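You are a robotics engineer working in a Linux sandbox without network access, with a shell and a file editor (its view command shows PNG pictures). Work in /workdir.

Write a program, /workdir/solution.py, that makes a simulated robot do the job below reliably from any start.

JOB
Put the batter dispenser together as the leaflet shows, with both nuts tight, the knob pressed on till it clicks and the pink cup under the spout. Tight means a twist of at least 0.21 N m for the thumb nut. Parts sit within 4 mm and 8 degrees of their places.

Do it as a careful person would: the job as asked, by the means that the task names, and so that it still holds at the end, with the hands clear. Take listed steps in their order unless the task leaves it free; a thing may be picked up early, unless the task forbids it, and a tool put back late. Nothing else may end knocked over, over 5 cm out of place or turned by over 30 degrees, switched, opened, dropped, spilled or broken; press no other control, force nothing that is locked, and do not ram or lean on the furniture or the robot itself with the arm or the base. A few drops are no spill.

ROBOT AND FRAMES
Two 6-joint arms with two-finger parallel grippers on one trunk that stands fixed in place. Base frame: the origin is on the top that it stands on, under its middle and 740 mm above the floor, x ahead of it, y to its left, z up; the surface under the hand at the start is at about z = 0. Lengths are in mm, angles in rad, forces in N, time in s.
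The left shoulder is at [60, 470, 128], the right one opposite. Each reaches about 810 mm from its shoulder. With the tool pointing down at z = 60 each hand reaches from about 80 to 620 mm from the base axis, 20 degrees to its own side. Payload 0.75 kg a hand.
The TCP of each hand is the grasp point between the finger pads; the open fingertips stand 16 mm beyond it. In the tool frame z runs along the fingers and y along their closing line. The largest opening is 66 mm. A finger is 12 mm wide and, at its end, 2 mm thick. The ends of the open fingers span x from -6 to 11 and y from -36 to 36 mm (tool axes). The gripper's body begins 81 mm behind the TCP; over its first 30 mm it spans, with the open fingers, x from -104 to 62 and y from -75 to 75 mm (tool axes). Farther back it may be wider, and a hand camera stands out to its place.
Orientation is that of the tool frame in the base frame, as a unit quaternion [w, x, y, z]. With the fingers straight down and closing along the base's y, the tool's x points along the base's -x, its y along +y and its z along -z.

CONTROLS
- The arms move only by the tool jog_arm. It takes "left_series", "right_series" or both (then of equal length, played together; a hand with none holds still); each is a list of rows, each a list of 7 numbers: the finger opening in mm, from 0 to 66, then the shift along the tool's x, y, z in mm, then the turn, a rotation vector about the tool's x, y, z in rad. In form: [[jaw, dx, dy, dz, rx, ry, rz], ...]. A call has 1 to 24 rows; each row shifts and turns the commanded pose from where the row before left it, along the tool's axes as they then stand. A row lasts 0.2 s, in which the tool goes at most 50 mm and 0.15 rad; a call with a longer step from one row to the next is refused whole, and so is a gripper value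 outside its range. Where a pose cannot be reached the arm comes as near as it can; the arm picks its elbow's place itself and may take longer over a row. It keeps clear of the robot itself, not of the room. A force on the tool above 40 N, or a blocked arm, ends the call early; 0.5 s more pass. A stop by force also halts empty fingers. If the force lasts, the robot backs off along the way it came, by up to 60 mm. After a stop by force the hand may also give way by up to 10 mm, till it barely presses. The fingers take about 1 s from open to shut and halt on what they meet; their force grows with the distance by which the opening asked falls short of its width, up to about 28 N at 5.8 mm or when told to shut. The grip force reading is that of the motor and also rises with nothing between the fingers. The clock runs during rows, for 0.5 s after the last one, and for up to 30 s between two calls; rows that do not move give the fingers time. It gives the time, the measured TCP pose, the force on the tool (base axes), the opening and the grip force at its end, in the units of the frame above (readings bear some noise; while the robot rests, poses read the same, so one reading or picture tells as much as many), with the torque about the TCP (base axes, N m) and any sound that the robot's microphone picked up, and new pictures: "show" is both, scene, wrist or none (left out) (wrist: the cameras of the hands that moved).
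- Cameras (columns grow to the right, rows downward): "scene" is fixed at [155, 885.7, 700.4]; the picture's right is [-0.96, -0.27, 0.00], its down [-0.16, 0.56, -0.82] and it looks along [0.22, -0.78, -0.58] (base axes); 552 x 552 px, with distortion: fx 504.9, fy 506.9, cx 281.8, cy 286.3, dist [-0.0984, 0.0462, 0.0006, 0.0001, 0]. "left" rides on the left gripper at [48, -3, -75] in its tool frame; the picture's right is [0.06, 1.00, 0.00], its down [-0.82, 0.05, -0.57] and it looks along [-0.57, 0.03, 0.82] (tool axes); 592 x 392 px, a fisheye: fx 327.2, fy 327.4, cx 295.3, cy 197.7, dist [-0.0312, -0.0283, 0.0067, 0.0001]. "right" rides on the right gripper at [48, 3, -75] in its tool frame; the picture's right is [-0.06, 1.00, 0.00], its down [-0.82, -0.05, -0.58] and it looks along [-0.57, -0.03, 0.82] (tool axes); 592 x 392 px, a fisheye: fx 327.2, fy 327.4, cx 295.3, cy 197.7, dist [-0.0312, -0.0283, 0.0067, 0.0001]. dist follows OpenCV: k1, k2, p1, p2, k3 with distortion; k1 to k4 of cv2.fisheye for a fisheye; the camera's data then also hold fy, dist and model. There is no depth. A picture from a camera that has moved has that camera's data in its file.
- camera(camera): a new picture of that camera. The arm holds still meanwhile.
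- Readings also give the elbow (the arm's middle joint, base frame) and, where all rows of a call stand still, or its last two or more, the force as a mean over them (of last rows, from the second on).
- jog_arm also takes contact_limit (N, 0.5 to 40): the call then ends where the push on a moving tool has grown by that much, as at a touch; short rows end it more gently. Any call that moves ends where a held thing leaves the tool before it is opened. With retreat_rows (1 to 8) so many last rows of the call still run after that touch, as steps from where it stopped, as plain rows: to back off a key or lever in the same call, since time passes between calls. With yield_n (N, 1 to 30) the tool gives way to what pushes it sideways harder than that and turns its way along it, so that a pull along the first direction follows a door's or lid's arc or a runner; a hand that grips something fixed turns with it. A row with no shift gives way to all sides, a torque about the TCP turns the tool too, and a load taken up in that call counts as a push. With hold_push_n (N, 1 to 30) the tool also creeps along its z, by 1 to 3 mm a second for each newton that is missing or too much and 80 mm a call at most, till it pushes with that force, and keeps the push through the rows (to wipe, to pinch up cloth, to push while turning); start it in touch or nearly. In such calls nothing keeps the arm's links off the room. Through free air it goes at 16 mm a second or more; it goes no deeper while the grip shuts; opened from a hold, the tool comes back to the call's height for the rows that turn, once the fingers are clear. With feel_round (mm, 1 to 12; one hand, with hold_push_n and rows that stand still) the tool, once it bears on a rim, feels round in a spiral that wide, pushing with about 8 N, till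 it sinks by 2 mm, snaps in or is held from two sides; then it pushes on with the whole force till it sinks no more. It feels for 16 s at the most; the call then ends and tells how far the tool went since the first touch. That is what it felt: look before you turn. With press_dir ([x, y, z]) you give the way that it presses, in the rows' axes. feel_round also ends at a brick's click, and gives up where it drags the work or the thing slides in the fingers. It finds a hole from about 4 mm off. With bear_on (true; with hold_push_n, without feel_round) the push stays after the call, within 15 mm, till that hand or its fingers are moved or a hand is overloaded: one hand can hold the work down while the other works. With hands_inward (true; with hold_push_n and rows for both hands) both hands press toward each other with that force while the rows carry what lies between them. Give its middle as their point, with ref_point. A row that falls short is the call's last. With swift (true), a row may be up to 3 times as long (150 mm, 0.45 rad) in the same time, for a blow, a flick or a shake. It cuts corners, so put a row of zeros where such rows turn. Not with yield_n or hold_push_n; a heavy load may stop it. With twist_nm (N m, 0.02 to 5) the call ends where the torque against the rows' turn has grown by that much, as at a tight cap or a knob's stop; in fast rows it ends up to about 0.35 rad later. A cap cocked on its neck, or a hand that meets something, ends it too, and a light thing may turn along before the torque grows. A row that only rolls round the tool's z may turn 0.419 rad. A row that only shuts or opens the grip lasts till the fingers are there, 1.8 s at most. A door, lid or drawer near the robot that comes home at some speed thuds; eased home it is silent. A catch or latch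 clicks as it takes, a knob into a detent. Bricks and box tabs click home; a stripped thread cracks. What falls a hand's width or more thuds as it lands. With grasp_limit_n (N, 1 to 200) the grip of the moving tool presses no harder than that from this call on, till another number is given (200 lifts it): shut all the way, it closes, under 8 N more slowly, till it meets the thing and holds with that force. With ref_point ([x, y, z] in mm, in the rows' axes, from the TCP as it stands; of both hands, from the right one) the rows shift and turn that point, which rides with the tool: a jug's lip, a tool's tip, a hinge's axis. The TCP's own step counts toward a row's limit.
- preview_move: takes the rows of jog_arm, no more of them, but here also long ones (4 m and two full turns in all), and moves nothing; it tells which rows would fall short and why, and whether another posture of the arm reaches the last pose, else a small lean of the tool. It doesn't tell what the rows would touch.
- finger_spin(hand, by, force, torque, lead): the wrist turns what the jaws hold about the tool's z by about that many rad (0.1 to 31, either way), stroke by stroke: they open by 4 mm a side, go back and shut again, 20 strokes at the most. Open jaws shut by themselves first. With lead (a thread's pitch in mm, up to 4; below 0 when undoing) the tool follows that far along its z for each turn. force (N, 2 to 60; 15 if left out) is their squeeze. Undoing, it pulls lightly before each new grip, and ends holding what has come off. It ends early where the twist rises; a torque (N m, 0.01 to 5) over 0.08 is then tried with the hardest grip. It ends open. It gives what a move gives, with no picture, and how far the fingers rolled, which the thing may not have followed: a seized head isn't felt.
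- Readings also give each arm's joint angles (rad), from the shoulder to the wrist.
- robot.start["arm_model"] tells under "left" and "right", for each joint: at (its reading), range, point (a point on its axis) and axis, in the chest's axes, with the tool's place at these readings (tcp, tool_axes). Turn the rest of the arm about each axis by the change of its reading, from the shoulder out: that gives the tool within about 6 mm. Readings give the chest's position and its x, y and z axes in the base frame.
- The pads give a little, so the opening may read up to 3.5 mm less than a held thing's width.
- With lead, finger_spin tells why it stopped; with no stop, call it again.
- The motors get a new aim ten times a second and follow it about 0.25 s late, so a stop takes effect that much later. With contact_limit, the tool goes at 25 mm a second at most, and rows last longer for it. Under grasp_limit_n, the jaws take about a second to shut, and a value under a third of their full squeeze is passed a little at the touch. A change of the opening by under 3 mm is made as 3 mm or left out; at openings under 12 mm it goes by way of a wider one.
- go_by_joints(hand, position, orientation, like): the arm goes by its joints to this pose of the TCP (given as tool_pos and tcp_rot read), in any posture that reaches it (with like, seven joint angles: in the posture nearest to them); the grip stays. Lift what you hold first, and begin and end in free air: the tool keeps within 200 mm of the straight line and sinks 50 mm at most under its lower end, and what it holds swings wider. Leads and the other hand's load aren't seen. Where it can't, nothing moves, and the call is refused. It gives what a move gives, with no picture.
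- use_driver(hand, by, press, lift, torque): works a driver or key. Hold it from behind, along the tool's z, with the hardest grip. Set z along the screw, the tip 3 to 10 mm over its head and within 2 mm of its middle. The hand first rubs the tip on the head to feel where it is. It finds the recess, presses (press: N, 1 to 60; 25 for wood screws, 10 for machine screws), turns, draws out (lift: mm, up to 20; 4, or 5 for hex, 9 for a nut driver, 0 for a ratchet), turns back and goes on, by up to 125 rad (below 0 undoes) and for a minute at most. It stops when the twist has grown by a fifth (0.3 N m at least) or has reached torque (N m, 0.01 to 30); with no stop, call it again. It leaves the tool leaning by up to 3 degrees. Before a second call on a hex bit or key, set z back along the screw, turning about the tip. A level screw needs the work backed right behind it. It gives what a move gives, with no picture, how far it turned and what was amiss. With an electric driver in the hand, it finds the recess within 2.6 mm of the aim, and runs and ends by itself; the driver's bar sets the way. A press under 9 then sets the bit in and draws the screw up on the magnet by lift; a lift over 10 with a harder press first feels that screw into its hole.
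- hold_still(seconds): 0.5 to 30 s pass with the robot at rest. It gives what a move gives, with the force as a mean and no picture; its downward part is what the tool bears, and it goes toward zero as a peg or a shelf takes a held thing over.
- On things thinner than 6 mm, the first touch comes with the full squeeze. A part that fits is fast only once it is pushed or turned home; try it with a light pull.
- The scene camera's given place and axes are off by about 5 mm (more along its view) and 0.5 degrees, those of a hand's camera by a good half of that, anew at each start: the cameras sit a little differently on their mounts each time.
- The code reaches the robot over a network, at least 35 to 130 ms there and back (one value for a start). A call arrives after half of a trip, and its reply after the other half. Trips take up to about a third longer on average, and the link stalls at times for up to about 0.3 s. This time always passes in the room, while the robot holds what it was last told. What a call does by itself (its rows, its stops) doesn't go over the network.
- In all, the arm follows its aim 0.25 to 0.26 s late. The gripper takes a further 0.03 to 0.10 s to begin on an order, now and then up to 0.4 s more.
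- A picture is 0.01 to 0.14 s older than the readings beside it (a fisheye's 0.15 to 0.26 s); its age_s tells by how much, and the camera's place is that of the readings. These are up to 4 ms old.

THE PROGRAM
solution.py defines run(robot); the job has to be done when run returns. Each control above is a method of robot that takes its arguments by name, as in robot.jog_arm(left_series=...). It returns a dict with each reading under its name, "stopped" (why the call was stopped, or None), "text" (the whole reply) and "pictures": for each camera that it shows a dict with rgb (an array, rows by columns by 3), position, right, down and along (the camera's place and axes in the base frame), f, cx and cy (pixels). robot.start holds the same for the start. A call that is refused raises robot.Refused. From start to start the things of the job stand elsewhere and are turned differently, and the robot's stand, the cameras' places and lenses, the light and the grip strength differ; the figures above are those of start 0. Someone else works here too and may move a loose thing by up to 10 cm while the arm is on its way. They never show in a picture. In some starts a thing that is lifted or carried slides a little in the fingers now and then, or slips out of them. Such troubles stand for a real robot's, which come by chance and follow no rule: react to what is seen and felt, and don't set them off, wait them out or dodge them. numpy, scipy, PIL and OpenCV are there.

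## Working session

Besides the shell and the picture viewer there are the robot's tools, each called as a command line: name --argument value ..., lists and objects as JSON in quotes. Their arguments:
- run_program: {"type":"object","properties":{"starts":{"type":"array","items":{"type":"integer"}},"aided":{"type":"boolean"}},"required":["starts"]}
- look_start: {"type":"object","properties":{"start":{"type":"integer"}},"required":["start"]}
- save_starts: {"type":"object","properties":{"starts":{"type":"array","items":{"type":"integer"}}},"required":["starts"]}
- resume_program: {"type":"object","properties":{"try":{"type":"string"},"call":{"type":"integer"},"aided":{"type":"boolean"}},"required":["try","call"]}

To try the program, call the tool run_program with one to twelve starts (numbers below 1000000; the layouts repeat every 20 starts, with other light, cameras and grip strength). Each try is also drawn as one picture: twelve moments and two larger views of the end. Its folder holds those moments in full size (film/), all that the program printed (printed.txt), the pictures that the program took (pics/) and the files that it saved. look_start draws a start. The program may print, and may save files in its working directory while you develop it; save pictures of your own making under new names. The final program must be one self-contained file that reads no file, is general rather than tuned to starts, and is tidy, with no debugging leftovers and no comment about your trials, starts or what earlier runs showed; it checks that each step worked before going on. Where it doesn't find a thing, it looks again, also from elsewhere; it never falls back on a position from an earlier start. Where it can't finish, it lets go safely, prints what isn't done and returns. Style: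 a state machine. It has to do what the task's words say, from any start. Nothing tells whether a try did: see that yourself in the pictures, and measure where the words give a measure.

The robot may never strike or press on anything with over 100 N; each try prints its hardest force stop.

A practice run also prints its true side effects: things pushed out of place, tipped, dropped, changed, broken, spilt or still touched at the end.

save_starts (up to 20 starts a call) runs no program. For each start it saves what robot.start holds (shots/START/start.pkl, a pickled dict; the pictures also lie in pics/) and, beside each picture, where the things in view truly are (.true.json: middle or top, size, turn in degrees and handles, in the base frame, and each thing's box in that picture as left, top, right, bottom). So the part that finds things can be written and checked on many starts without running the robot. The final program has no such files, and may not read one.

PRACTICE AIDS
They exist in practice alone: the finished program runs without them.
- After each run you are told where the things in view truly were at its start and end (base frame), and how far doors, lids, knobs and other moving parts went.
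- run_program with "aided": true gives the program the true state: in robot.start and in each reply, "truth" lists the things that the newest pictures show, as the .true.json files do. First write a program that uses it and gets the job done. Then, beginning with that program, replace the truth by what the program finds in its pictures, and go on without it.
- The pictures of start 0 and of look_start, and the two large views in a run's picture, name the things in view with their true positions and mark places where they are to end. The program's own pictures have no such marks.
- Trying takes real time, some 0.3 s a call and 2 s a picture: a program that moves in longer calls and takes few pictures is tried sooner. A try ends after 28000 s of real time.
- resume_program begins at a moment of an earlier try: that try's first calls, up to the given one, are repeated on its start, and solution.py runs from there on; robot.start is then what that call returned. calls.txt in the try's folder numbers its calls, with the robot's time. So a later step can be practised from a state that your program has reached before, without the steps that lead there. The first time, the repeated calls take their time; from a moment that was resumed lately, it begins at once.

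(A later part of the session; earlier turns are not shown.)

run_program --starts '[101,108,112,113,119,102,109,104]' --aided true

```text
start 101: the program ran to its end; ended at 584 s after 316 calls; force stops 0; side effects: dispenser stand is still touched; picture: runs/034_start101/film.png
truly, at the start (base frame, mm): dispenser stand middle [523.0, -98.0, 97.0], turned -2.0 degrees; small pink cup middle [243.0, -313.0, 27.0], turned 55.0 degrees; funnel yoke middle [351.0, 213.0, 28.0], turned 0.0 degrees; batter funnel middle [486.0, -364.0, 80.0], turned 130.0 degrees; valve rod middle [466.0, -257.0, 105.0], turned -90.0 degrees; valve spring middle [339.0, -93.0, 26.0], turned 66.0 degrees; funnel lid middle [256.0, -132.0, 27.0], turned -94.0 degrees; thumb nut middle [163.0, -16.0, 9.0], turned -113.0 degrees; thumb nut middle [431.0, 7.0, 21.0], turned 170.0 degrees; valve knob middle [307.0, 104.0, 25.0], turned 103.0 degrees; dispenser board middle [366.0, -72.0, 20.0], turned -90.0 degrees; dispenser leaflet middle [638.0, 228.0, 133.0], turned -90.0 degrees
truly, at the end (base frame, mm): dispenser stand middle [516.0, -98.0, 97.0], turned -21.0 degrees; small pink cup middle [243.0, -313.0, 27.0], turned 55.0 degrees; funnel yoke middle [351.0, 213.0, 28.0], turned 0.0 degrees; batter funnel middle [486.0, -364.0, 80.0], turned 130.0 degrees; valve rod middle [466.0, -257.0, 105.0], turned -90.0 degrees; valve spring middle [319.0, -197.0, 26.0], turned 65.0 degrees; funnel lid middle [256.0, -132.0, 27.0], turned -94.0 degrees; thumb nut middle [163.0, -16.0, 9.0], turned -113.0 degrees; thumb nut middle [469.0, 125.0, 21.0], turned 170.0 degrees; valve knob middle [307.0, 104.0, 25.0], turned 103.0 degrees; dispenser board middle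 [366.0, -72.0, 20.0], turned -90.0 degrees; dispenser leaflet middle [638.0, 228.0, 133.0], turned -90.0 degrees
Trouble in ready_stand: a pose is out of reach
Trouble in ready_stand: a pose is out of reach
Trouble in ready_stand: a pose is out of reach
Trouble in ready_stand: a pose is out of reach

start 108: the program ran to its end; ended at 1527 s after 841 calls; force stops 4, the hardest at 46 N; side effects: none; picture: runs/034_start108/film.png
truly, at the start (base frame, mm): dispenser stand middle [496.0, 11.0, 97.0], turned -174.0 degrees; small pink cup middle [258.0, -24.0, 27.0], turned 142.0 degrees; funnel yoke middle [351.0, 313.0, 28.0], turned 0.0 degrees; batter funnel middle [448.0, -314.0, 80.0], turned -140.0 degrees; valve rod middle [466.0, -157.0, 105.0], turned -90.0 degrees; valve spring middle [198.0, -200.0, 14.0], turned -50.0 degrees; funnel lid middle [235.0, -292.0, 27.0], turned 116.0 degrees; thumb nut middle [220.0, 148.0, 21.0], turned -167.0 degrees; thumb nut middle [411.0, 217.0, 21.0], turned -155.0 degrees; valve knob middle [361.0, 121.0, 25.0], turned -29.0 degrees; dispenser board middle [366.0, 28.0, 20.0], turned -90.0 degrees; dispenser leaflet middle [645.0, 342.0, 133.0], turned -91.0 degrees
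truly, at the end (base frame, mm): dispenser stand middle [366.0, -6.0, 103.0], turned -89.0 degrees; small pink cup middle [367.0, -6.0, 53.0], turned 148.0 degrees; funnel yoke middle [366.0, -6.0, 176.0], turned -89.0 degrees; batter funnel middle [366.0, -7.0, 151.0], turned -99.0 degrees; valve rod middle [366.0, -6.0, 177.0], turned -57.0 degrees; valve spring middle [181.0, -203.0, 14.0], turned -63.0 degrees; funnel lid middle [225.0, -302.0, 27.0], turned 120.0 degrees; thumb nut middle [368.0, -101.0, 188.0], turned 16.0 degrees; thumb nut middle [364.0, 89.0, 188.0], turned -177.0 degrees; valve knob middle [302.0, 172.0, 25.0], turned -26.0 degrees; dispenser board middle [335.0, 26.0, 20.0], turned -86.0 degrees; dispenser leaflet middle [645.0, 342.0, 133.0], turned -91.0 degrees; steamer cloth middle [472.0, -535.0, 27.0], its own corners [[395.0, -482.0, 3.0], [361.0, -587.0, 2.0], [506.0, -607.0, 0.0], [500.0, -397.0, 47.0]], 25% lying open
Trouble in clear_site: the cup is not where it was
Trouble in next_step: the nut is not in sight
Trouble in insert: the rod does not go on
Trouble in pick: a move was stopped: stopped in row 3 (right hand): the force on the tool passed its limit at 45 N (the readings are from after the stop); the commanded pose is now the measured one
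Trouble in pick: a move was stopped: stopped in row 4 (right hand): the force on the tool passed its limit at 46 N (the readings are from after the stop); the commanded pose is now the measured one
Trouble in pick: a move was stopped: stopped in row 3 (right hand): the force on the tool passed its limit at 44 N (the readings are from after the stop); the commanded pose is now the measured one
Trouble in pick: a move was stopped: stopped in row 4 (right hand): the force on the tool passed its limit at 41 N (the readings are from after the stop); the commanded pose is now the measured one

start 112: the program ran to its end; ended at 1130 s after 595 calls; force stops 4, the hardest at 45 N; side effects: dispenser board is still touched; picture: runs/034_start112/film.png
truly, at the start (base frame, mm): dispenser stand middle [510.0, -16.0, 97.0], turned 2.0 degrees; small pink cup middle [212.0, -40.0, 27.0], turned -6.0 degrees; funnel yoke middle [351.0, 313.0, 28.0], turned 0.0 degrees; batter funnel middle [428.0, -303.0, 80.0], turned -132.0 degrees; valve rod middle [466.0, -157.0, 105.0], turned -90.0 degrees; valve spring middle [300.0, -347.0, 26.0], turned -26.0 degrees; funnel lid middle [207.0, -298.0, 27.0], turned -169.0 degrees; thumb nut middle [179.0, 251.0, 9.0], turned 105.0 degrees; thumb nut middle [278.0, 200.0, 21.0], turned 46.0 degrees; valve knob middle [503.0, 248.0, 25.0], turned 54.0 degrees; dispenser board middle [366.0, 28.0, 20.0], turned -90.0 degrees; dispenser leaflet middle [638.0, 328.0, 133.0], turned -90.0 degrees
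truly, at the end (base frame, mm): dispenser stand middle [331.0, -2.0, 103.0], turned 85.0 degrees; small pink cup middle [332.0, -1.0, 53.0], turned -21.0 degrees; funnel yoke middle [331.0, -2.0, 176.0], turned -95.0 degrees; batter funnel middle [415.0, -301.0, 80.0], turned -128.0 degrees; valve rod middle [444.0, -153.0, 105.0], turned -87.0 degrees; valve spring middle [290.0, -352.0, 26.0], turned -23.0 degrees; funnel lid middle [194.0, -309.0, 27.0], turned -165.0 degrees; thumb nut middle [145.0, 248.0, 9.0], turned 94.0 degrees; thumb nut middle [339.0, 93.0, 188.0], turned 66.0 degrees; valve knob middle [457.0, 254.0, 25.0], turned 57.0 degrees; dispenser board middle [333.0, 26.0, 20.0], turned -87.0 degrees; steamer cloth middle [473.0, -535.0, 27.0], its own corners [[395.0, -482.0, 3.0], [362.0, -587.0, 2.0], [506.0, -606.0, 0.0], [500.0, -397.0, 47.0]], 25% lying open
Trouble in ready_stand: the stand does not come along
Trouble in ready_stand: a move was stopped: stopped in row 11 (left hand): the held thing left the tool; the commanded pose is now the measured one
Trouble in pick: a move was stopped: stopped in row 4 (left hand): the force on the tool passed its limit at 40 N (the readings are from after the stop); the commanded pose is now the measured one
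Trouble in pick: a move was stopped: stopped in row 4 (left hand): the force on the tool passed its limit at 41 N (the readings are from after the stop); the commanded pose is now the measured one
Trouble in pick: a move was stopped: stopped in row 4 (left hand): the force on the tool passed its limit at 40 N (the readings are from after the stop); the commanded pose is now the measured one
Trouble in pick: a move was stopped: stopped in row 4 (left hand): the force on the tool passed its limit at 45 N (the readings are from after the stop); the commanded pose is now the measured one

start 113: the program ran to its end; ended at 585 s after 304 calls; force stops 0; side effects: dispenser stand is still touched; dispenser board is still touched; picture: runs/034_start113/film.png
truly, at the start (base frame, mm): dispenser stand middle [463.0, -128.0, 97.0], turned 4.0 degrees; small pink cup middle [254.0, -56.0, 27.0], turned -25.0 degrees; funnel yoke middle [348.0, 226.0, 28.0], turned -1.0 degrees; batter funnel middle [389.0, -397.0, 80.0], turned -106.0 degrees; valve rod middle [455.0, -246.0, 105.0], turned -91.0 degrees; valve spring middle [499.0, -273.0, 26.0], turned -164.0 degrees; funnel lid middle [198.0, -226.0, 27.0], turned -48.0 degrees; thumb nut middle [186.0, 207.0, 15.0], turned 3.0 degrees; thumb nut middle [354.0, 106.0, 21.0], turned -55.0 degrees; valve knob middle [481.0, 81.0, 25.0], turned -46.0 degrees; dispenser board middle [358.0, -59.0, 20.0], turned -91.0 degrees
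truly, at the end (base frame, mm): dispenser stand middle [443.0, -84.0, 104.0], turned -30.0 degrees; small pink cup middle [232.0, -43.0, 27.0], turned -26.0 degrees; funnel yoke middle [331.0, 238.0, 28.0], turned -2.0 degrees; batter funnel middle [361.0, -387.0, 80.0], turned -106.0 degrees; valve rod middle [430.0, -236.0, 105.0], turned -92.0 degrees; valve spring middle [474.0, -264.0, 26.0], turned -165.0 degrees; funnel lid middle [173.0, -212.0, 27.0], turned -49.0 degrees; thumb nut middle [176.0, 207.0, 15.0], turned 165.0 degrees; thumb nut middle [268.0, 128.0, 21.0], turned -57.0 degrees; valve knob middle [461.0, 90.0, 25.0], turned -47.0 degrees; dispenser board middle [336.0, -47.0, 20.0], turned -92.0 degrees; dispenser leaflet middle [650.0, 280.0, 133.0], turned -90.0 degrees
truly, parts that move: door lever turns from 0 (shut) to 40 (open) degrees: -0 at the start, -0 to -0 on the way, -0 at the end
Trouble in ready_stand: a pose is out of reach
Trouble in ready_stand: a pose is out of reach
Trouble in ready_stand: a pose is out of reach
Trouble in ready_stand: a move was stopped: stopped in row 6 (left hand): the held thing left the tool; the commanded pose is now the measured one

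start 119: the program ran to its end; ended at 1956 s after 1090 calls; force stops 0; side effects: none; picture: runs/034_start119/film.png
truly, at the start (base frame, mm): dispenser stand middle [530.0, -47.0, 97.0], turned 171.0 degrees; small pink cup middle [228.0, -172.0, 27.0], turned -166.0 degrees; funnel yoke middle [351.0, 313.0, 28.0], turned 0.0 degrees; batter funnel middle [427.0, -331.0, 80.0], turned 93.0 degrees; valve rod middle [466.0, -157.0, 105.0], turned -90.0 degrees; valve spring middle [391.0, -251.0, 26.0], turned 21.0 degrees; funnel lid middle [227.0, -301.0, 27.0], turned 0.0 degrees; thumb nut middle [254.0, 117.0, 21.0], turned 122.0 degrees; thumb nut middle [497.0, 244.0, 21.0], turned 90.0 degrees; valve knob middle [366.0, 220.0, 25.0], turned 19.0 degrees; dispenser board middle [366.0, 28.0, 20.0], turned -90.0 degrees; dispenser leaflet middle [638.0, 328.0, 133.0], turned -90.0 degrees
truly, at the end (base frame, mm): dispenser stand middle [366.0, 12.0, 103.0], turned -120.0 degrees; small pink cup middle [365.0, 12.0, 53.0], turned 150.0 degrees; funnel yoke middle [366.0, 12.0, 176.0], turned -120.0 degrees; batter funnel middle [366.0, 13.0, 151.0], turned 147.0 degrees; valve rod middle [366.0, 13.0, 177.0], turned -113.0 degrees; funnel lid middle [366.0, 12.0, 226.0], turned -117.0 degrees; thumb nut middle [414.0, 94.0, 188.0], turned 126.0 degrees; thumb nut middle [318.0, -70.0, 188.0], turned -51.0 degrees; valve knob middle [365.0, 12.0, 273.0], turned -38.0 degrees; steamer cloth middle [473.0, -535.0, 27.0], its own corners [[395.0, -482.0, 3.0], [362.0, -587.0, 2.0], [506.0, -606.0, 0.0], [500.0, -397.0, 47.0]], 25% lying open; dispenser leaflet middle [638.0, 328.0, 133.0], turned -90.0 degrees
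Trouble in ready_stand: a pose is out of reach
Trouble in ready_stand: a pose is out of reach
Trouble in next_step: the cup is not in sight
Trouble in insert: the yoke does not go on
Trouble in stroke: a turn was stopped: stopped in row 4 (left hand): the held thing left the tool; the commanded pose is now the measured one
Trouble in stroke: a turn was stopped: stopped in row 5 (left hand): the held thing left the tool; the commanded pose is now the measured one
The dispenser is put together.

start 102: the program ran to its end; ended at 571 s after 284 calls; force stops 0; side effects: dispenser stand is still touched; picture: runs/034_start102/film.png
truly, at the start (base frame, mm): dispenser stand middle [282.0, 102.0, 97.0], turned 178.0 degrees; small pink cup middle [256.0, -97.0, 27.0], turned -90.0 degrees; funnel yoke middle [351.0, 363.0, 28.0], turned 0.0 degrees; batter funnel middle [489.0, -233.0, 80.0], turned 127.0 degrees; valve rod middle [466.0, -107.0, 105.0], turned -90.0 degrees; valve spring middle [517.0, -117.0, 26.0], turned 20.0 degrees; funnel lid middle [344.0, -223.0, 27.0], turned 115.0 degrees; thumb nut middle [236.0, 259.0, 21.0], turned 111.0 degrees; thumb nut middle [501.0, 245.0, 21.0], turned -72.0 degrees; valve knob middle [476.0, 157.0, 25.0], turned 36.0 degrees; steamer cloth middle [473.0, -485.0, 27.0], its own corners [[395.0, -432.0, 3.0], [362.0, -537.0, 2.0], [506.0, -556.0, 0.0], [500.0, -347.0, 47.0]], 25% lying open; purple puto pack middle [146.0, -635.0, 23.0], turned 3.0 degrees; dispenser board middle [366.0, 78.0, 20.0], turned -90.0 degrees; dispenser leaflet middle [638.0, 378.0, 133.0], turned -90.0 degrees
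truly, at the end (base frame, mm): dispenser stand middle [237.0, 55.0, 102.0], turned -114.0 degrees; small pink cup middle [320.0, -141.0, 27.0], turned -86.0 degrees; funnel yoke middle [368.0, 370.0, 28.0], turned 4.0 degrees; batter funnel middle [590.0, -221.0, 40.0], turned 120.0 degrees; valve rod middle [517.0, -91.0, 105.0], turned -87.0 degrees; valve spring middle [565.0, -98.0, 26.0], turned 23.0 degrees; funnel lid middle [400.0, -215.0, 27.0], turned 119.0 degrees; thumb nut middle [261.0, 259.0, 21.0], turned 115.0 degrees; thumb nut middle [526.0, 262.0, 21.0], turned -68.0 degrees; valve knob middle [507.0, 173.0, 25.0], turned 40.0 degrees; dispenser board middle [402.0, 87.0, 20.0], turned -86.0 degrees; dispenser leaflet middle [646.0, 381.0, 133.0], turned -88.0 degrees
Trouble in ready_stand: the stand does not come along
Trouble in ready_stand: the stand does not come along
Trouble in ready_stand: the stand does not come along
Trouble in ready_stand: the stand does not come along

start 109: the program ran to its end; ended at 604 s after 291 calls; force stops 0; side effects: dispenser stand is still touched; picture: runs/034_start109/film.png
truly, at the start (base frame, mm): dispenser stand middle [265.0, -103.0, 97.0], turned -174.0 degrees; small pink cup middle [453.0, -51.0, 27.0], turned -68.0 degrees; funnel yoke middle [351.0, 213.0, 28.0], turned 0.0 degrees; batter funnel middle [486.0, -358.0, 80.0], turned 158.0 degrees; valve rod middle [466.0, -257.0, 105.0], turned -90.0 degrees; valve spring middle [438.0, -194.0, 26.0], turned -12.0 degrees; funnel lid middle [254.0, -260.0, 27.0], turned 135.0 degrees; thumb nut middle [158.0, 114.0, 9.0], turned -156.0 degrees; thumb nut middle [361.0, 8.0, 21.0], turned 57.0 degrees;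 valve knob middle [386.0, 95.0, 25.0], turned -18.0 degrees; dispenser board middle [366.0, -72.0, 20.0], turned -90.0 degrees; dispenser leaflet middle [638.0, 228.0, 133.0], turned -90.0 degrees
truly, at the end (base frame, mm): dispenser stand middle [224.0, -36.0, 106.0], turned 115.0 degrees; small pink cup middle [473.0, -57.0, 27.0], turned -70.0 degrees; funnel yoke middle [379.0, 210.0, 28.0], turned -2.0 degrees; batter funnel middle [497.0, -365.0, 80.0], turned 156.0 degrees; valve rod middle [480.0, -263.0, 105.0], turned -92.0 degrees; valve spring middle [454.0, -200.0, 26.0], turned -14.0 degrees; funnel lid middle [268.0, -260.0, 27.0], turned 133.0 degrees; thumb nut middle [158.0, 114.0, 9.0], turned -156.0 degrees; thumb nut middle [440.0, 22.0, 21.0], turned 71.0 degrees; valve knob middle [410.0, 91.0, 25.0], turned -20.0 degrees; dispenser board middle [386.0, -76.0, 20.0], turned -92.0 degrees
truly, parts that move: door lever turns from 0 (shut) to 40 (open) degrees: -0 at the start, -0 to -0 on the way, -0 at the end
Trouble in ready_stand: the stand does not come along
Trouble in ready_stand: the stand does not come along
Trouble in ready_stand: the stand does not come along
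Trouble in ready_stand: the stand does not come along

start 104: the program ran to its end; ended at 1543 s after 869 calls; force stops 0; side effects: none; picture: runs/034_start104/film.png
truly, at the start (base frame, mm): dispenser stand middle [458.0, 41.0, 103.0], turned -92.0 degrees; small pink cup middle [333.0, -25.0, 27.0], turned -166.0 degrees; funnel yoke middle [350.0, 313.0, 28.0], turned 0.0 degrees; batter funnel middle [465.0, -296.0, 80.0], turned -17.0 degrees; valve rod middle [464.0, -158.0, 105.0], turned -90.0 degrees; valve spring middle [361.0, -211.0, 26.0], turned 32.0 degrees; funnel lid middle [198.0, -172.0, 26.0], turned -10.0 degrees; thumb nut middle [210.0, 215.0, 21.0], turned -122.0 degrees; thumb nut middle [375.0, 212.0, 21.0], turned -105.0 degrees; valve knob middle [318.0, 128.0, 25.0], turned 10.0 degrees; dispenser board middle [365.0, 27.0, 20.0], turned -90.0 degrees; dispenser leaflet middle [638.0, 328.0, 133.0], turned -90.0 degrees
truly, at the end (base frame, mm): dispenser stand middle [345.0, -1.0, 103.0], turned -81.0 degrees; small pink cup middle [344.0, -2.0, 53.0], turned -171.0 degrees; funnel yoke middle [345.0, -1.0, 176.0], turned -81.0 degrees; batter funnel middle [345.0, -1.0, 151.0], turned 27.0 degrees; valve rod middle [345.0, -2.0, 177.0], turned -74.0 degrees; funnel lid middle [346.0, -2.0, 226.0], turned 29.0 degrees; thumb nut middle [360.0, -95.0, 188.0], turned -175.0 degrees; thumb nut middle [329.0, 93.0, 188.0], turned -134.0 degrees; valve knob middle [346.0, -3.0, 273.0], turned 35.0 degrees; steamer cloth middle [472.0, -535.0, 27.0], its own corners [[395.0, -482.0, 3.0], [361.0, -587.0, 2.0], [506.0, -607.0, 0.0], [500.0, -397.0, 47.0]], 25% lying open; dispenser leaflet middle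 [638.0, 328.0, 133.0], turned -90.0 degrees
Trouble in insert: the funnel does not go on
Trouble in insert: the funnel does not go on
Trouble in insert: the rod does not go on
The dispenser is put together.
```

```bash
cd /workdir; for s in 102 109; do echo == $s; grep -E "slide|carried|TROUBLE|site|^ *[0-9]+ +[0-9.]+ stand" runs/034_start$s/log.txt | cut -c1-230 | head -30; done
```

```text
== 102
  32  166 stand [287.8 102.8   6.2] [-0.2 -4.  -1.8] deg reach 43
  32  169 site [287.8  42.8  12. ] [ 0.  -0.  88.2] deg 14 ['cup']
  32  169 STATE clear_site the cup in the ring
  64  205 stand [288.6 103.3   7.2] [-0.1 -4.1 -1.9] deg reach 43
  64  206 site [288.6  43.3  12. ] [ 0.  -0.  88.1] deg 12 []
  88  227    slide [273.6  88.3   7.2] [ 0.2 -4.1  8.1] deg inset -39 [-1.3 -1.4  2.  -1.9  0.6  2.8] [array([ 4.5, -5.2, -5.1]), array([-0.1, 11. , -3.8])]
  89  230    slide [243.6  73.3   7.2] [ 0.9 -4.  28.1] deg inset -75 [0.9 0.5 1.6 0.1 0.4 2.7] [array([ 5. , -5.7, -6.3]), array([ 2.5, 12.5, -4.1])]
  90  232    slide [243.6  58.3   7.2] [ 1.7 -3.8 48. ] deg inset -67 [ -3.6  -6.    2.5 -14.1   2.1   3.8] [array([  5. , -14.4,  -8.4]), array([-9.4,  1.3, -8.5])]
  91  235    slide [258.6  43.3   7.2] [ 2.4 -3.6 68. ] deg inset -32 [ -1.   -6.7  12.  -30.    3.6  14.7] [array([ 1.3, -1.7, -0.4]), array([-20.6,   4.8,  -1.4])]
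  92  237 TROUBLE the stand does not come along
 124  289 stand [206.9  64.4   6.3] [ 1.5 -3.7 53.4] deg reach -20
 124  290 site [281.9  49.4  12. ] [ 0.  -0.  93.4] deg 7 []
 150  311    slide [236.9  64.4   6.3] [ 1.9 -3.6 63.4] deg inset -60 [-10.4  -7.1   4.4 -20.6   7.4   5.9] [array([-6.8, -5.1, -5.5]), array([-13.5,   3.7,   0.4])]
 151  313 TROUBLE the stand does not come along
 187  354 stand [203.9  63.4   6.8] [ 1.7 -3.7 58. ] deg reach -22
 187  354 site [278.9  48.4  12. ] [ 0. -0. 88.] deg 7 []
 215  375    slide [233.9  63.4   6.8] [ 1.7 -3.7 58. ] deg inset -69 [ -9.8  -2.8   3.4 -16.1   2.1   6. ] [array([-10.9,   3.5,  -3.4]), array([-12. ,  -8.6,  -2.2])]
 216  378    slide [248.9  48.4   6.8] [ 2.4 -3.5 78. ] deg inset -29 [  4.9  -5.2  11.4 -36.3  10.4  16.1] [array([ 0.6,  3.9, -0.3]), array([-16.7,  20. ,   0.4])]
 217  380 TROUBLE the stand does not come along
 253  461 stand [200.3  59.5   5.3] [ 0.1 -3.6 62.6] deg reach -27
 253  462 site [290.3  44.5  12. ] [ 0.  -0.  82.6] deg 7 []
 282  486    slide [230.3  59.5   5.3] [ 0.1 -3.6 62.6] deg inset -68 [ -7.3  -3.3   3.8 -16.2   2.9   4.8] [array([-8.6,  3.2, -5.4]), array([-12.4,  -7. ,  -3.5])]
 283  489    slide [260.3  59.5   5.3] [ 0.5 -3.7 72.6] deg inset -25 [ -4.4  -5.1   6.2 -23.    3.4   7.4] [array([-5. , -0.4, -5.4]), array([-16.6,  -4.4,  -2.6])]
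 284  491 TROUBLE the stand does not come along
== 109
  32  172 stand [ 273.4 -101.4    6.8] [ 0.1 -4.   6.5] deg reach 9
  32  174 site [288.4 -56.4  12. ] [ -0.   -0.  -83.5] deg 11 ['nut']
  32  174 STATE clear_site the cup in the ring
  71  216 stand [ 273.4 -101.2    6.4] [ 0.  -4.   6.4] deg reach 9
  71  217 site [303.4 -41.2  12. ] [ -0.   -0.  -73.6] deg 10 []
 100  241    slide [258.4 -86.2   6.4] [ -0.7  -3.9 -13.6] deg inset -59 [-3.1 -1.7  0.9 -2.1  0.2  0.9] [array([  1.2, -11.4,  -3.4]), array([ 5.1,  8.6, -5.9])]
 101  244    slide [273.4 -71.2   6.4] [ -1.4  -3.8 -33.6] deg inset -46 [-16.5  -7.3   5.5  -8.4   4.    4. ] [array([ -4.1, -16. ,  -4.4]), array([ 1.7, 11.1, -5. ])]
 102  245 TROUBLE the stand does not come along
 134  280 stand [257.3 -77.1   7.4] [ -1.   -3.8 -28.5] deg reach -19
 134  281 site [272.3 -47.1  12. ] [ -0.   -0.  -88.5] deg 8 []
 162  302    slide [227.3 -62.1   7.4] [ -1.3  -3.7 -38.4] deg inset -91 [ 0.1 -0.8  0.4  0.6  0.1  0.6] [array([  0.9, -10.6,  -7.7]), array([ 5.1,  6.1, -6.6])]
 163  305    slide [242.3 -47.1   7.4] [ -2.   -3.5 -58.4] deg inset -61 [-16.4  -6.6   5.6  -2.2   4.1   3.2] [array([ -7. , -13.2,  -4. ]), array([ 0.8,  5.2, -9. ])]
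 164  308    slide [257.3 -47.1   7.4] [ -2.7  -3.3 -78.4] deg inset -20 [-38.4  -9.4  13.2   2.8  14.4   7.9] [array([-19.7, -17.2,  -0.4]), array([ 3.8, 10.1, -2.7])]
 165  309 TROUBLE the stand does not come along
 201  385 stand [224.9 -39.4   5.7] [ -4.2   2.2 121.6] deg reach -62
 201  385 site [284.9 -39.4  12. ] [-0.   0.  91.7] deg 5 []
 228  410    slide [254.9 -39.4   5.7] [ -3.5   2.7 101.6] deg inset -23 [-51.6 -13.4   6.8  -4.    5.2   5.3] [array([-29.8,   8.2,   0.6]), array([ 2.2,  5.1, -7.9])]
 229  413 TROUBLE the stand does not come along
 265  484 stand [226.1 -43.6   5.7] [ -4.1   2.1 120.5] deg reach -58
 265  485 site [286.1 -43.6  12. ] [-0.   0.  90.5] deg 5 []
 290  505    slide [256.1 -43.6   5.7] [ -3.5   2.6 100.5] deg inset -20 [-38.6 -12.5  12.9  -1.9   9.1   8.3] [array([-24.2,  -5.1,   0.9]), array([ 4.9,  8.2, -7.1])]
 291  507 TROUBLE the stand does not come along
```

```bash
cd /workdir; for s in 101 108 112 113 119 104; do echo == $s; grep -E "slide|carried|TROUBLE|site|^ *[0-9]+ +[0-9.]+ stand" runs/034_start$s/log.txt | cut -c1-200 | head -22; done
```

```text
== 101
  32  172 stand [514.  -96.3   8.3] [  5.2   0.  177.8] deg reach 158
  32  175 site [364.  -36.3  12. ] [  0.   -0.  117.9] deg 17 ['nut', 'spring']
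  32  175 STATE clear_site the cup in the ring
  63  204 stand [514.1 -96.6   9.5] [  5.5   0.3 177.6] deg reach 158
  63  205 site [364.1 -36.6  12. ] [  0.   -0.  117.7] deg 14 ['spring']
  63  205 STATE clear_site the cup in the ring
  94  236 stand [513.5 -96.7   8.6] [  5.4  -0.  177.7] deg reach 157
  94  237 site [363.5 -36.7  12. ] [  0.   -0.  117.8] deg 14 []
 118  260 TROUBLE a pose is out of reach
 150  294 stand [513.9 -97.    8.1] [  5.4  -0.1 177.3] deg reach 157
 150  296 site [363.9 -37.   12. ] [  0.   -0.  117.4] deg 14 []
 179  319 TROUBLE a pose is out of reach
 215  355 stand [513.1 -95.6   9.1] [  5.1  -0.5 176.9] deg reach 156
 215  356 site [363.1 -35.6  12. ] [  0.  -0. 117.] deg 15 []
 246  386    slide [513.1 -95.6   9.1] [  4.5  -1.2 156.9] deg inset -102 [-5.8 -1.9 -0.1 -2.6  6.7 -1.3] [array([-2.3, -2.3, -0.2]), array([11.9,  9.5, -2.8])]
 247  387 TROUBLE a pose is out of reach
 283  429 stand [508.5 -95.3   8.3] [  4.9  -0.9 159.3] deg reach 132
 283  431 site [358.5 -35.3  12. ] [  0.   -0.  119.4] deg 13 []
 316  456 TROUBLE a pose is out of reach
== 108
  32  175 stand [495.3   7.    8.5] [-0.4  3.4  5.7] deg reach 194
  32  181 site [360.3  -8.   12. ] [-0.   0.  85.7] deg 15 ['cup', 'knob']
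  32  181 STATE clear_site the cup in the ring
  36  192 TROUBLE the cup is not where it was
  64  222 stand [495.6   7.7   8.5] [-0.3  3.4  5.8] deg reach 194
  64  223 site [375.6  -7.3  12. ] [-0.   0.  95.8] deg 14 ['knob']
  64  223 STATE clear_site the cup in the ring
  95  254 stand [495.3   7.6   8.3] [-0.2  3.4  5.8] deg reach 193
  95  255 site [375.3  -7.4  12. ] [-0.   0.  95.8] deg 12 []
 120  277    slide [465.3   7.6   8.3] [-0.5  3.3 15.8] deg inset -44 [-0.1  5.1 -0.8  2.1 -0.7  0.4] [array([13.1, -8.5, -4.2]), array([ 7.7, 12. ,  0.8])]
 121  280    slide [450.3  22.6   8.3] [-1.1  3.2 35.8] deg inset -29 [ -4.5  -2.6   6.5 -10.3  11.4   3.2] [array([ 20.1, -17.9,  -4.3]), array([-2.3,  9.2,  1.4])]
 122  283    slide [435.3  22.6  12. ] [-0.   0.  55.8] deg inset -1 [ -5.8  -2.3   2.2 -10.    3.6   2.5] [array([ 6.1, -9.5, -4.9]), array([ 6.3, 14.7, -4.9])]
 123  287    slide [420.3   7.6  12. ] [-0.   0.  65.8] deg inset 25 [ -8.9  -2.8   2.2 -12.7   1.3   2.8] [array([-6.1,  3.1, -5.4]), array([ 4. , 12.2, -7.1])]
 124  290    slide [390.3  -7.4  12. ] [-0.   0.  85.8] deg inset 85 [ -5.1  -6.    2.1 -14.6  -3.5   2.8] [array([ 0.2,  0.5, -7.1]), array([-4.4,  5.4, -8.8])]
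 125  293    slide [375.3  -7.4  12. ] [-0.   0.  95.8] deg inset 96 [ -3.2  -5.7   1.9 -15.1  -4.8   2.9] [array([-0.8,  2.3, -7.2]), array([-6. ,  4.5, -7.8])]
 127  295    carried [(array([-3.3, -5.6,  1.5]), array([  6.3, -13.8,   1.1]), 15.6), (array([-15. ,  -5. ,   2.7]), array([4. , 2. , 4.2]), 15.6)]
 134  305 stand [370.9  -9.1  12. ] [-0.  -0.  90.7] deg reach -10
 231  403 TROUBLE the nut is not in sight
 654  950 TROUBLE the rod does not go on
 705 1015 TROUBLE a move was stopped: stopped in row 3 (right hand): the force on the tool passed its limit at 45 N (the readings are from after the stop); the commanded pose is now the measured one
 752 1071 TROUBLE a move was stopped: stopped in row 4 (right hand): the force on the tool passed its limit at 46 N (the readings are from after the stop); the commanded pose is now the measured one
 795 1123 TROUBLE a move was stopped: stopped in row 3 (right hand): the force on the tool passed its limit at 44 N (the readings are from after the stop); the commanded pose is now the measured one
== 112
  32  174 stand [505.5 -11.    8.3] [-0.1  3.2  2.9] deg reach 208
  32  176 site [355.5   4.   12. ] [-0.   0.  92.9] deg 11 []
  60  198    slide [475.5 -11.    8.3] [-0.6  3.1 22.9] deg inset -59 [0.7 6.1 0.4 0.3 3.6 1.2] [array([10.2, -4.2, -3.7]), array([ 8.4, 11.3, -5.4])]
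  61  202    slide [445.5   4.    8.3] [-1.2  3.  42.9] deg inset -26 [  3.2   0.8  11.  -13.2  15.7  10.4] [array([ 29.2, -21.5,  -5.4]), array([-5.5, 13.9, -6.9])]
  62  203 TROUBLE the stand does not come along
  94  277 stand [445.3   2.1   7.4] [-1.2  3.1 29.9] deg reach 126
  94  278 site [325.3   2.1  12. ] [-0.   0.  89.9] deg 11 []
 120  302 TROUBLE a move was stopped: stopped in row 11 (left hand): the held thing left the tool; the commanded pose is now the measured one
 156  354 stand [452.9  -1.6   6.8] [-1.2  3.1 35.2] deg reach 125
 156  354 site [332.9  -1.6  12. ] [-0.   0.  85.2] deg 9 []
 189  385    slide [422.9  13.4  12. ] [-0.   0.  55.2] deg inset 4 [ 0.8  0.6  1.1  0.2 -0.3  1.3] [array([ 9.6, -7. , -4.3]), array([ 6.8, 10.2, -5.4])]
 190  388    slide [392.9  13.4  12. ] [-0.   0.  55.2] deg inset 34 [ 0.6  1.   1.7  3.7 -3.   1.9] [array([ 9.5, -6.6, -4.9]), array([ 8. ,  8.3, -5.8])]
 191  392    slide [362.9  13.4  12. ] [-0.   0.  65.2] deg inset 75 [-0.2  1.9  1.   0.9 -0.2  1.4] [array([ 6.7, -5.5, -6.1]), array([ 5.2,  9.4, -5.6])]
 192  396    slide [332.9  -1.6  12. ] [-0.   0.  85.2] deg inset 76 [-3.7  2.8  0.9 -2.6  0.7  1.6] [array([-2.6,  9.1, -8.2]), array([ 2.8,  9.2, -5. ])]
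 194  399    carried [(array([-3.7,  2.7,  0.5]), array([ 2.3, -4.1,  5.8]), 15.6), (array([-2.3,  0.8,  1.6]), array([0.4, 0.3, 5.1]), 15.6)]
 201  407 stand [331.9   1.1  11.9] [-0.  -0.  85.6] deg reach -30
 456  694 TROUBLE a move was stopped: stopped in row 4 (left hand): the force on the tool passed its limit at 40 N (the readings are from after the stop); the commanded pose is now the measured one
 503  743 TROUBLE a move was stopped: stopped in row 4 (left hand): the force on the tool passed its limit at 41 N (the readings are from after the stop); the commanded pose is now the measured one
 546  791 TROUBLE a move was stopped: stopped in row 4 (left hand): the force on the tool passed its limit at 40 N (the readings are from after the stop); the commanded pose is now the measured one
 595  841 TROUBLE a move was stopped: stopped in row 4 (left hand): the force on the tool passed its limit at 45 N (the readings are from after the stop); the commanded pose is now the measured one
== 113
  32  182 stand [ 460.3 -129.     7.9] [-0.4  3.3  3.9] deg reach 120
  32  186 site [370.3 -24.   12. ] [  0.    0.  -76.1] deg 13 ['nut']
  32  186 STATE clear_site the cup in the ring
  62  218 stand [ 460.4 -128.6    7.8] [-0.4  3.3  3.8] deg reach 120
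  62  219 site [370.4 -23.6  12. ] [  0.    0.  -76.2] deg 12 []
  91  244 TROUBLE a pose is out of reach
 123  279 stand [ 460.6 -127.5    8. ] [-0.4  3.3  3.7] deg reach 119
 123  281 site [370.6 -22.5  12. ] [  0.    0.  -76.3] deg 12 []
 156  306 TROUBLE a pose is out of reach
 192  345 stand [ 460.  -127.6    9.1] [-0.5  3.3  3.7] deg reach 118
 192  347 site [370.  -22.6  12. ] [  0.    0.  -76.3] deg 12 []
 225  370 TROUBLE a pose is out of reach
 261  408 stand [ 460.1 -126.8    8.1] [-0.4  3.4  3.6] deg reach 118
 261  409 site [370.1 -21.8  12. ] [  0.    0.  -76.4] deg 12 []
 301  447    slide [460.1 -96.8   8.1] [  0.1   3.4 -16.3] deg inset -50 [-8.4 -6.6  0.9 -4.8  2.5  0.3] [array([  6.8, -16.3,  -3.9]), array([10.8,  9.4, -0.5])]
 302  450    slide [445.1 -66.8   8.1] [  0.7   3.4 -36.3] deg inset -36 [ -9.9 -10.2   2.5   3.2   3.8   3.9] [array([ 11.5, -27.2,  -7.9]), array([22.6, 16.8, -4.3])]
 304  454 TROUBLE a move was stopped: stopped in row 6 (left hand): the held thing left the tool; the commanded pose is now the measured one
== 119
  32  176 stand [528.2 -41.4   7.1] [  4.9  -0.1 171.1] deg reach 194
  32  191 site [453.2 -41.4  12. ] [  -0.    -0.  -178.8] deg 6 []
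  58  215    slide [498.2 -41.4   7.1] [  4.9  -0.1 171.1] deg inset -77 [ 8.3  4.7  1.5  5.9 -5.6  2.4] [array([ 9.8, -8.4, -4.4]), array([15.5,  8.4, -2.3])]
  59  218    slide [468.2 -41.4   7.1] [  4.9  -0.1 171.1] deg inset -47 [ 7.5  5.5  1.3  4.7 -5.2  2. ] [array([ 8.3, -6.8, -4. ]), array([13.8,  7.7, -3.4])]
  60  220    slide [453.2 -41.4   7.1] [  -5.1   -0.4 -178.8] deg inset -25 [ 6.  11.5  1.5  4.5 -1.6  1.6] [array([-2.8, 12.2, -7.1]), array([13.5,  7.8, -3.9])]
  62  223    carried [(array([ 5.3, 10.2,  1.2]), array([-0.8,  1.1, -5.2]), 15.4), (array([ 3.8, -0.5,  1.1]), array([2.5, 1.7, 4.4]), 15.5)]
  69  234 stand [456.1 -35.3   7.4] [-0.3  3.3 -2.5] deg reach 149
  69  234 site [351.1   9.7  12. ] [-0.   0.  67.5] deg 11 []
  94  256 TROUBLE a pose is out of reach
 126  292 stand [457.6 -35.7   8.1] [-0.3  3.4 -1.8] deg reach 151
 126  293 site [352.6   9.3  12. ] [-0.   0.  68.2] deg 11 []
 153  313 TROUBLE a pose is out of reach
 189  350 stand [457.4 -34.8   8. ] [-0.1  3.2 -1.7] deg reach 151
 189  351 site [352.4  10.2  12. ] [-0.   0.  68.3] deg 11 []
 216  375    slide [442.4  -4.8   8. ] [-0.6  3.2 18.2] deg inset -26 [ 0.3 -3.4 11.4 -1.   2.3  2.1] [array([ 17.3, -17.5,  -2.1]), array([ 7.5, 16.8, -4.7])]
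 217  379    slide [442.4  10.2   8. ] [-1.2  3.1 38.2] deg inset -25 [-2.1 -4.8 14.2 -5.7  1.4  4. ] [array([  8.8, -11.3,  -1.8]), array([ 2.6,  6.2, -8.6])]
 218  381    slide [412.4  25.2  12. ] [-0.   0.  48.3] deg inset 10 [-1.3 -2.   3.  -0.2 -2.1  3.1] [array([ 7.6, -9.4, -6.7]), array([ 7.8, 10.9, -3.2])]
 219  383    slide [382.4  25.2  12. ] [-0.   0.  48.3] deg inset 40 [-1.2 -2.2  2.7  1.  -3.5  3.7] [array([ 7.3, -8.8, -7.1]), array([ 7.8,  9.9, -3.8])]
 220  386    slide [352.4  10.2  12. ] [-0.   0.  68.3] deg inset 61 [-3.1 -0.4  3.5 -4.8  0.9  2.8] [array([-1.2,  6.8, -9.6]), array([ 4.1, 10.9, -3.8])]
 222  389    carried [(array([-3.1,  0.4,  2. ]), array([ 6.8, -9.3, -1. ]), 15.7), (array([-4.5,  1.3,  2.7]), array([1.3, 0.6, 3.8]), 15.5)]
 229  398 stand [351.4  13.2  12. ] [-0.  -0.  67.6] deg reach -9
 233  404 TROUBLE the cup is not in sight
== 104
  32  179 stand [463.   39.1  12. ] [ 0.   0.  87.9] deg reach 75
  32  180 site [373.   -5.9  12. ] [ 0.   0.  97.9] deg 9 ['cup', 'knob']
  32  180 STATE clear_site the cup in the ring
  71  217 stand [463.6  38.9  12. ] [ 0.   0.  87.9] deg reach 75
  71  218 site [343.6  -6.1  12. ] [ 0.   0.  97.9] deg 11 ['knob']
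  71  218 STATE clear_site the cup in the ring
 102  249 stand [463.2  38.8  12. ] [ 0. -0. 88.] deg reach 75
 102  250 site [343.2  -6.2  12. ] [ 0.  0. 98.] deg 9 []
 128  270    slide [433.2  38.8  12. ] [ 0. -0. 88.] deg inset 43 [ 1.2  3.1  1.  -1.8  3.8  0.4] [array([10.5, -7.2, -4.6]), array([ 8.9,  8.9, -2.4])]
 129  272    slide [403.2  23.8  12. ] [ 0. -0. 88.] deg inset 73 [ 0.2  4.9  0.7 -3.4  5.8 -0.2] [array([ 6.9, -5.2, -7. ]), array([ 8.2,  9.6, -4.1])]
 130  274    slide [373.2   8.8  12. ] [ 0. -0. 88.] deg inset 103 [-0.1  3.7  0.9 -3.6  4.9  0.3] [array([ 6.8, -6.2, -5. ]), array([ 7.3,  9.3, -4.5])]
 131  277    slide [343.2  -6.2  12. ] [ 0.  0. 98.] deg inset 70 [-0.4  6.1  0.6 -7.7  6.5  0.2] [array([ 5. , -5.5, -4. ]), array([ 3.7,  9.6, -6.2])]
 133  280    carried [(array([-0.6,  5.9,  0.7]), array([ 1.5, -4.9, -2.4]), 15.4), (array([-7.8,  6.2,  0. ]), array([0.3, 3. , 1.1]), 15.4)]
 140  285 stand [340.2  -1.2  12. ] [-0.  0. 96.] deg reach -28
 583  808 TROUBLE the funnel does not go on
 614  854 TROUBLE the funnel does not go on
 675  921 TROUBLE the rod does not go on
```

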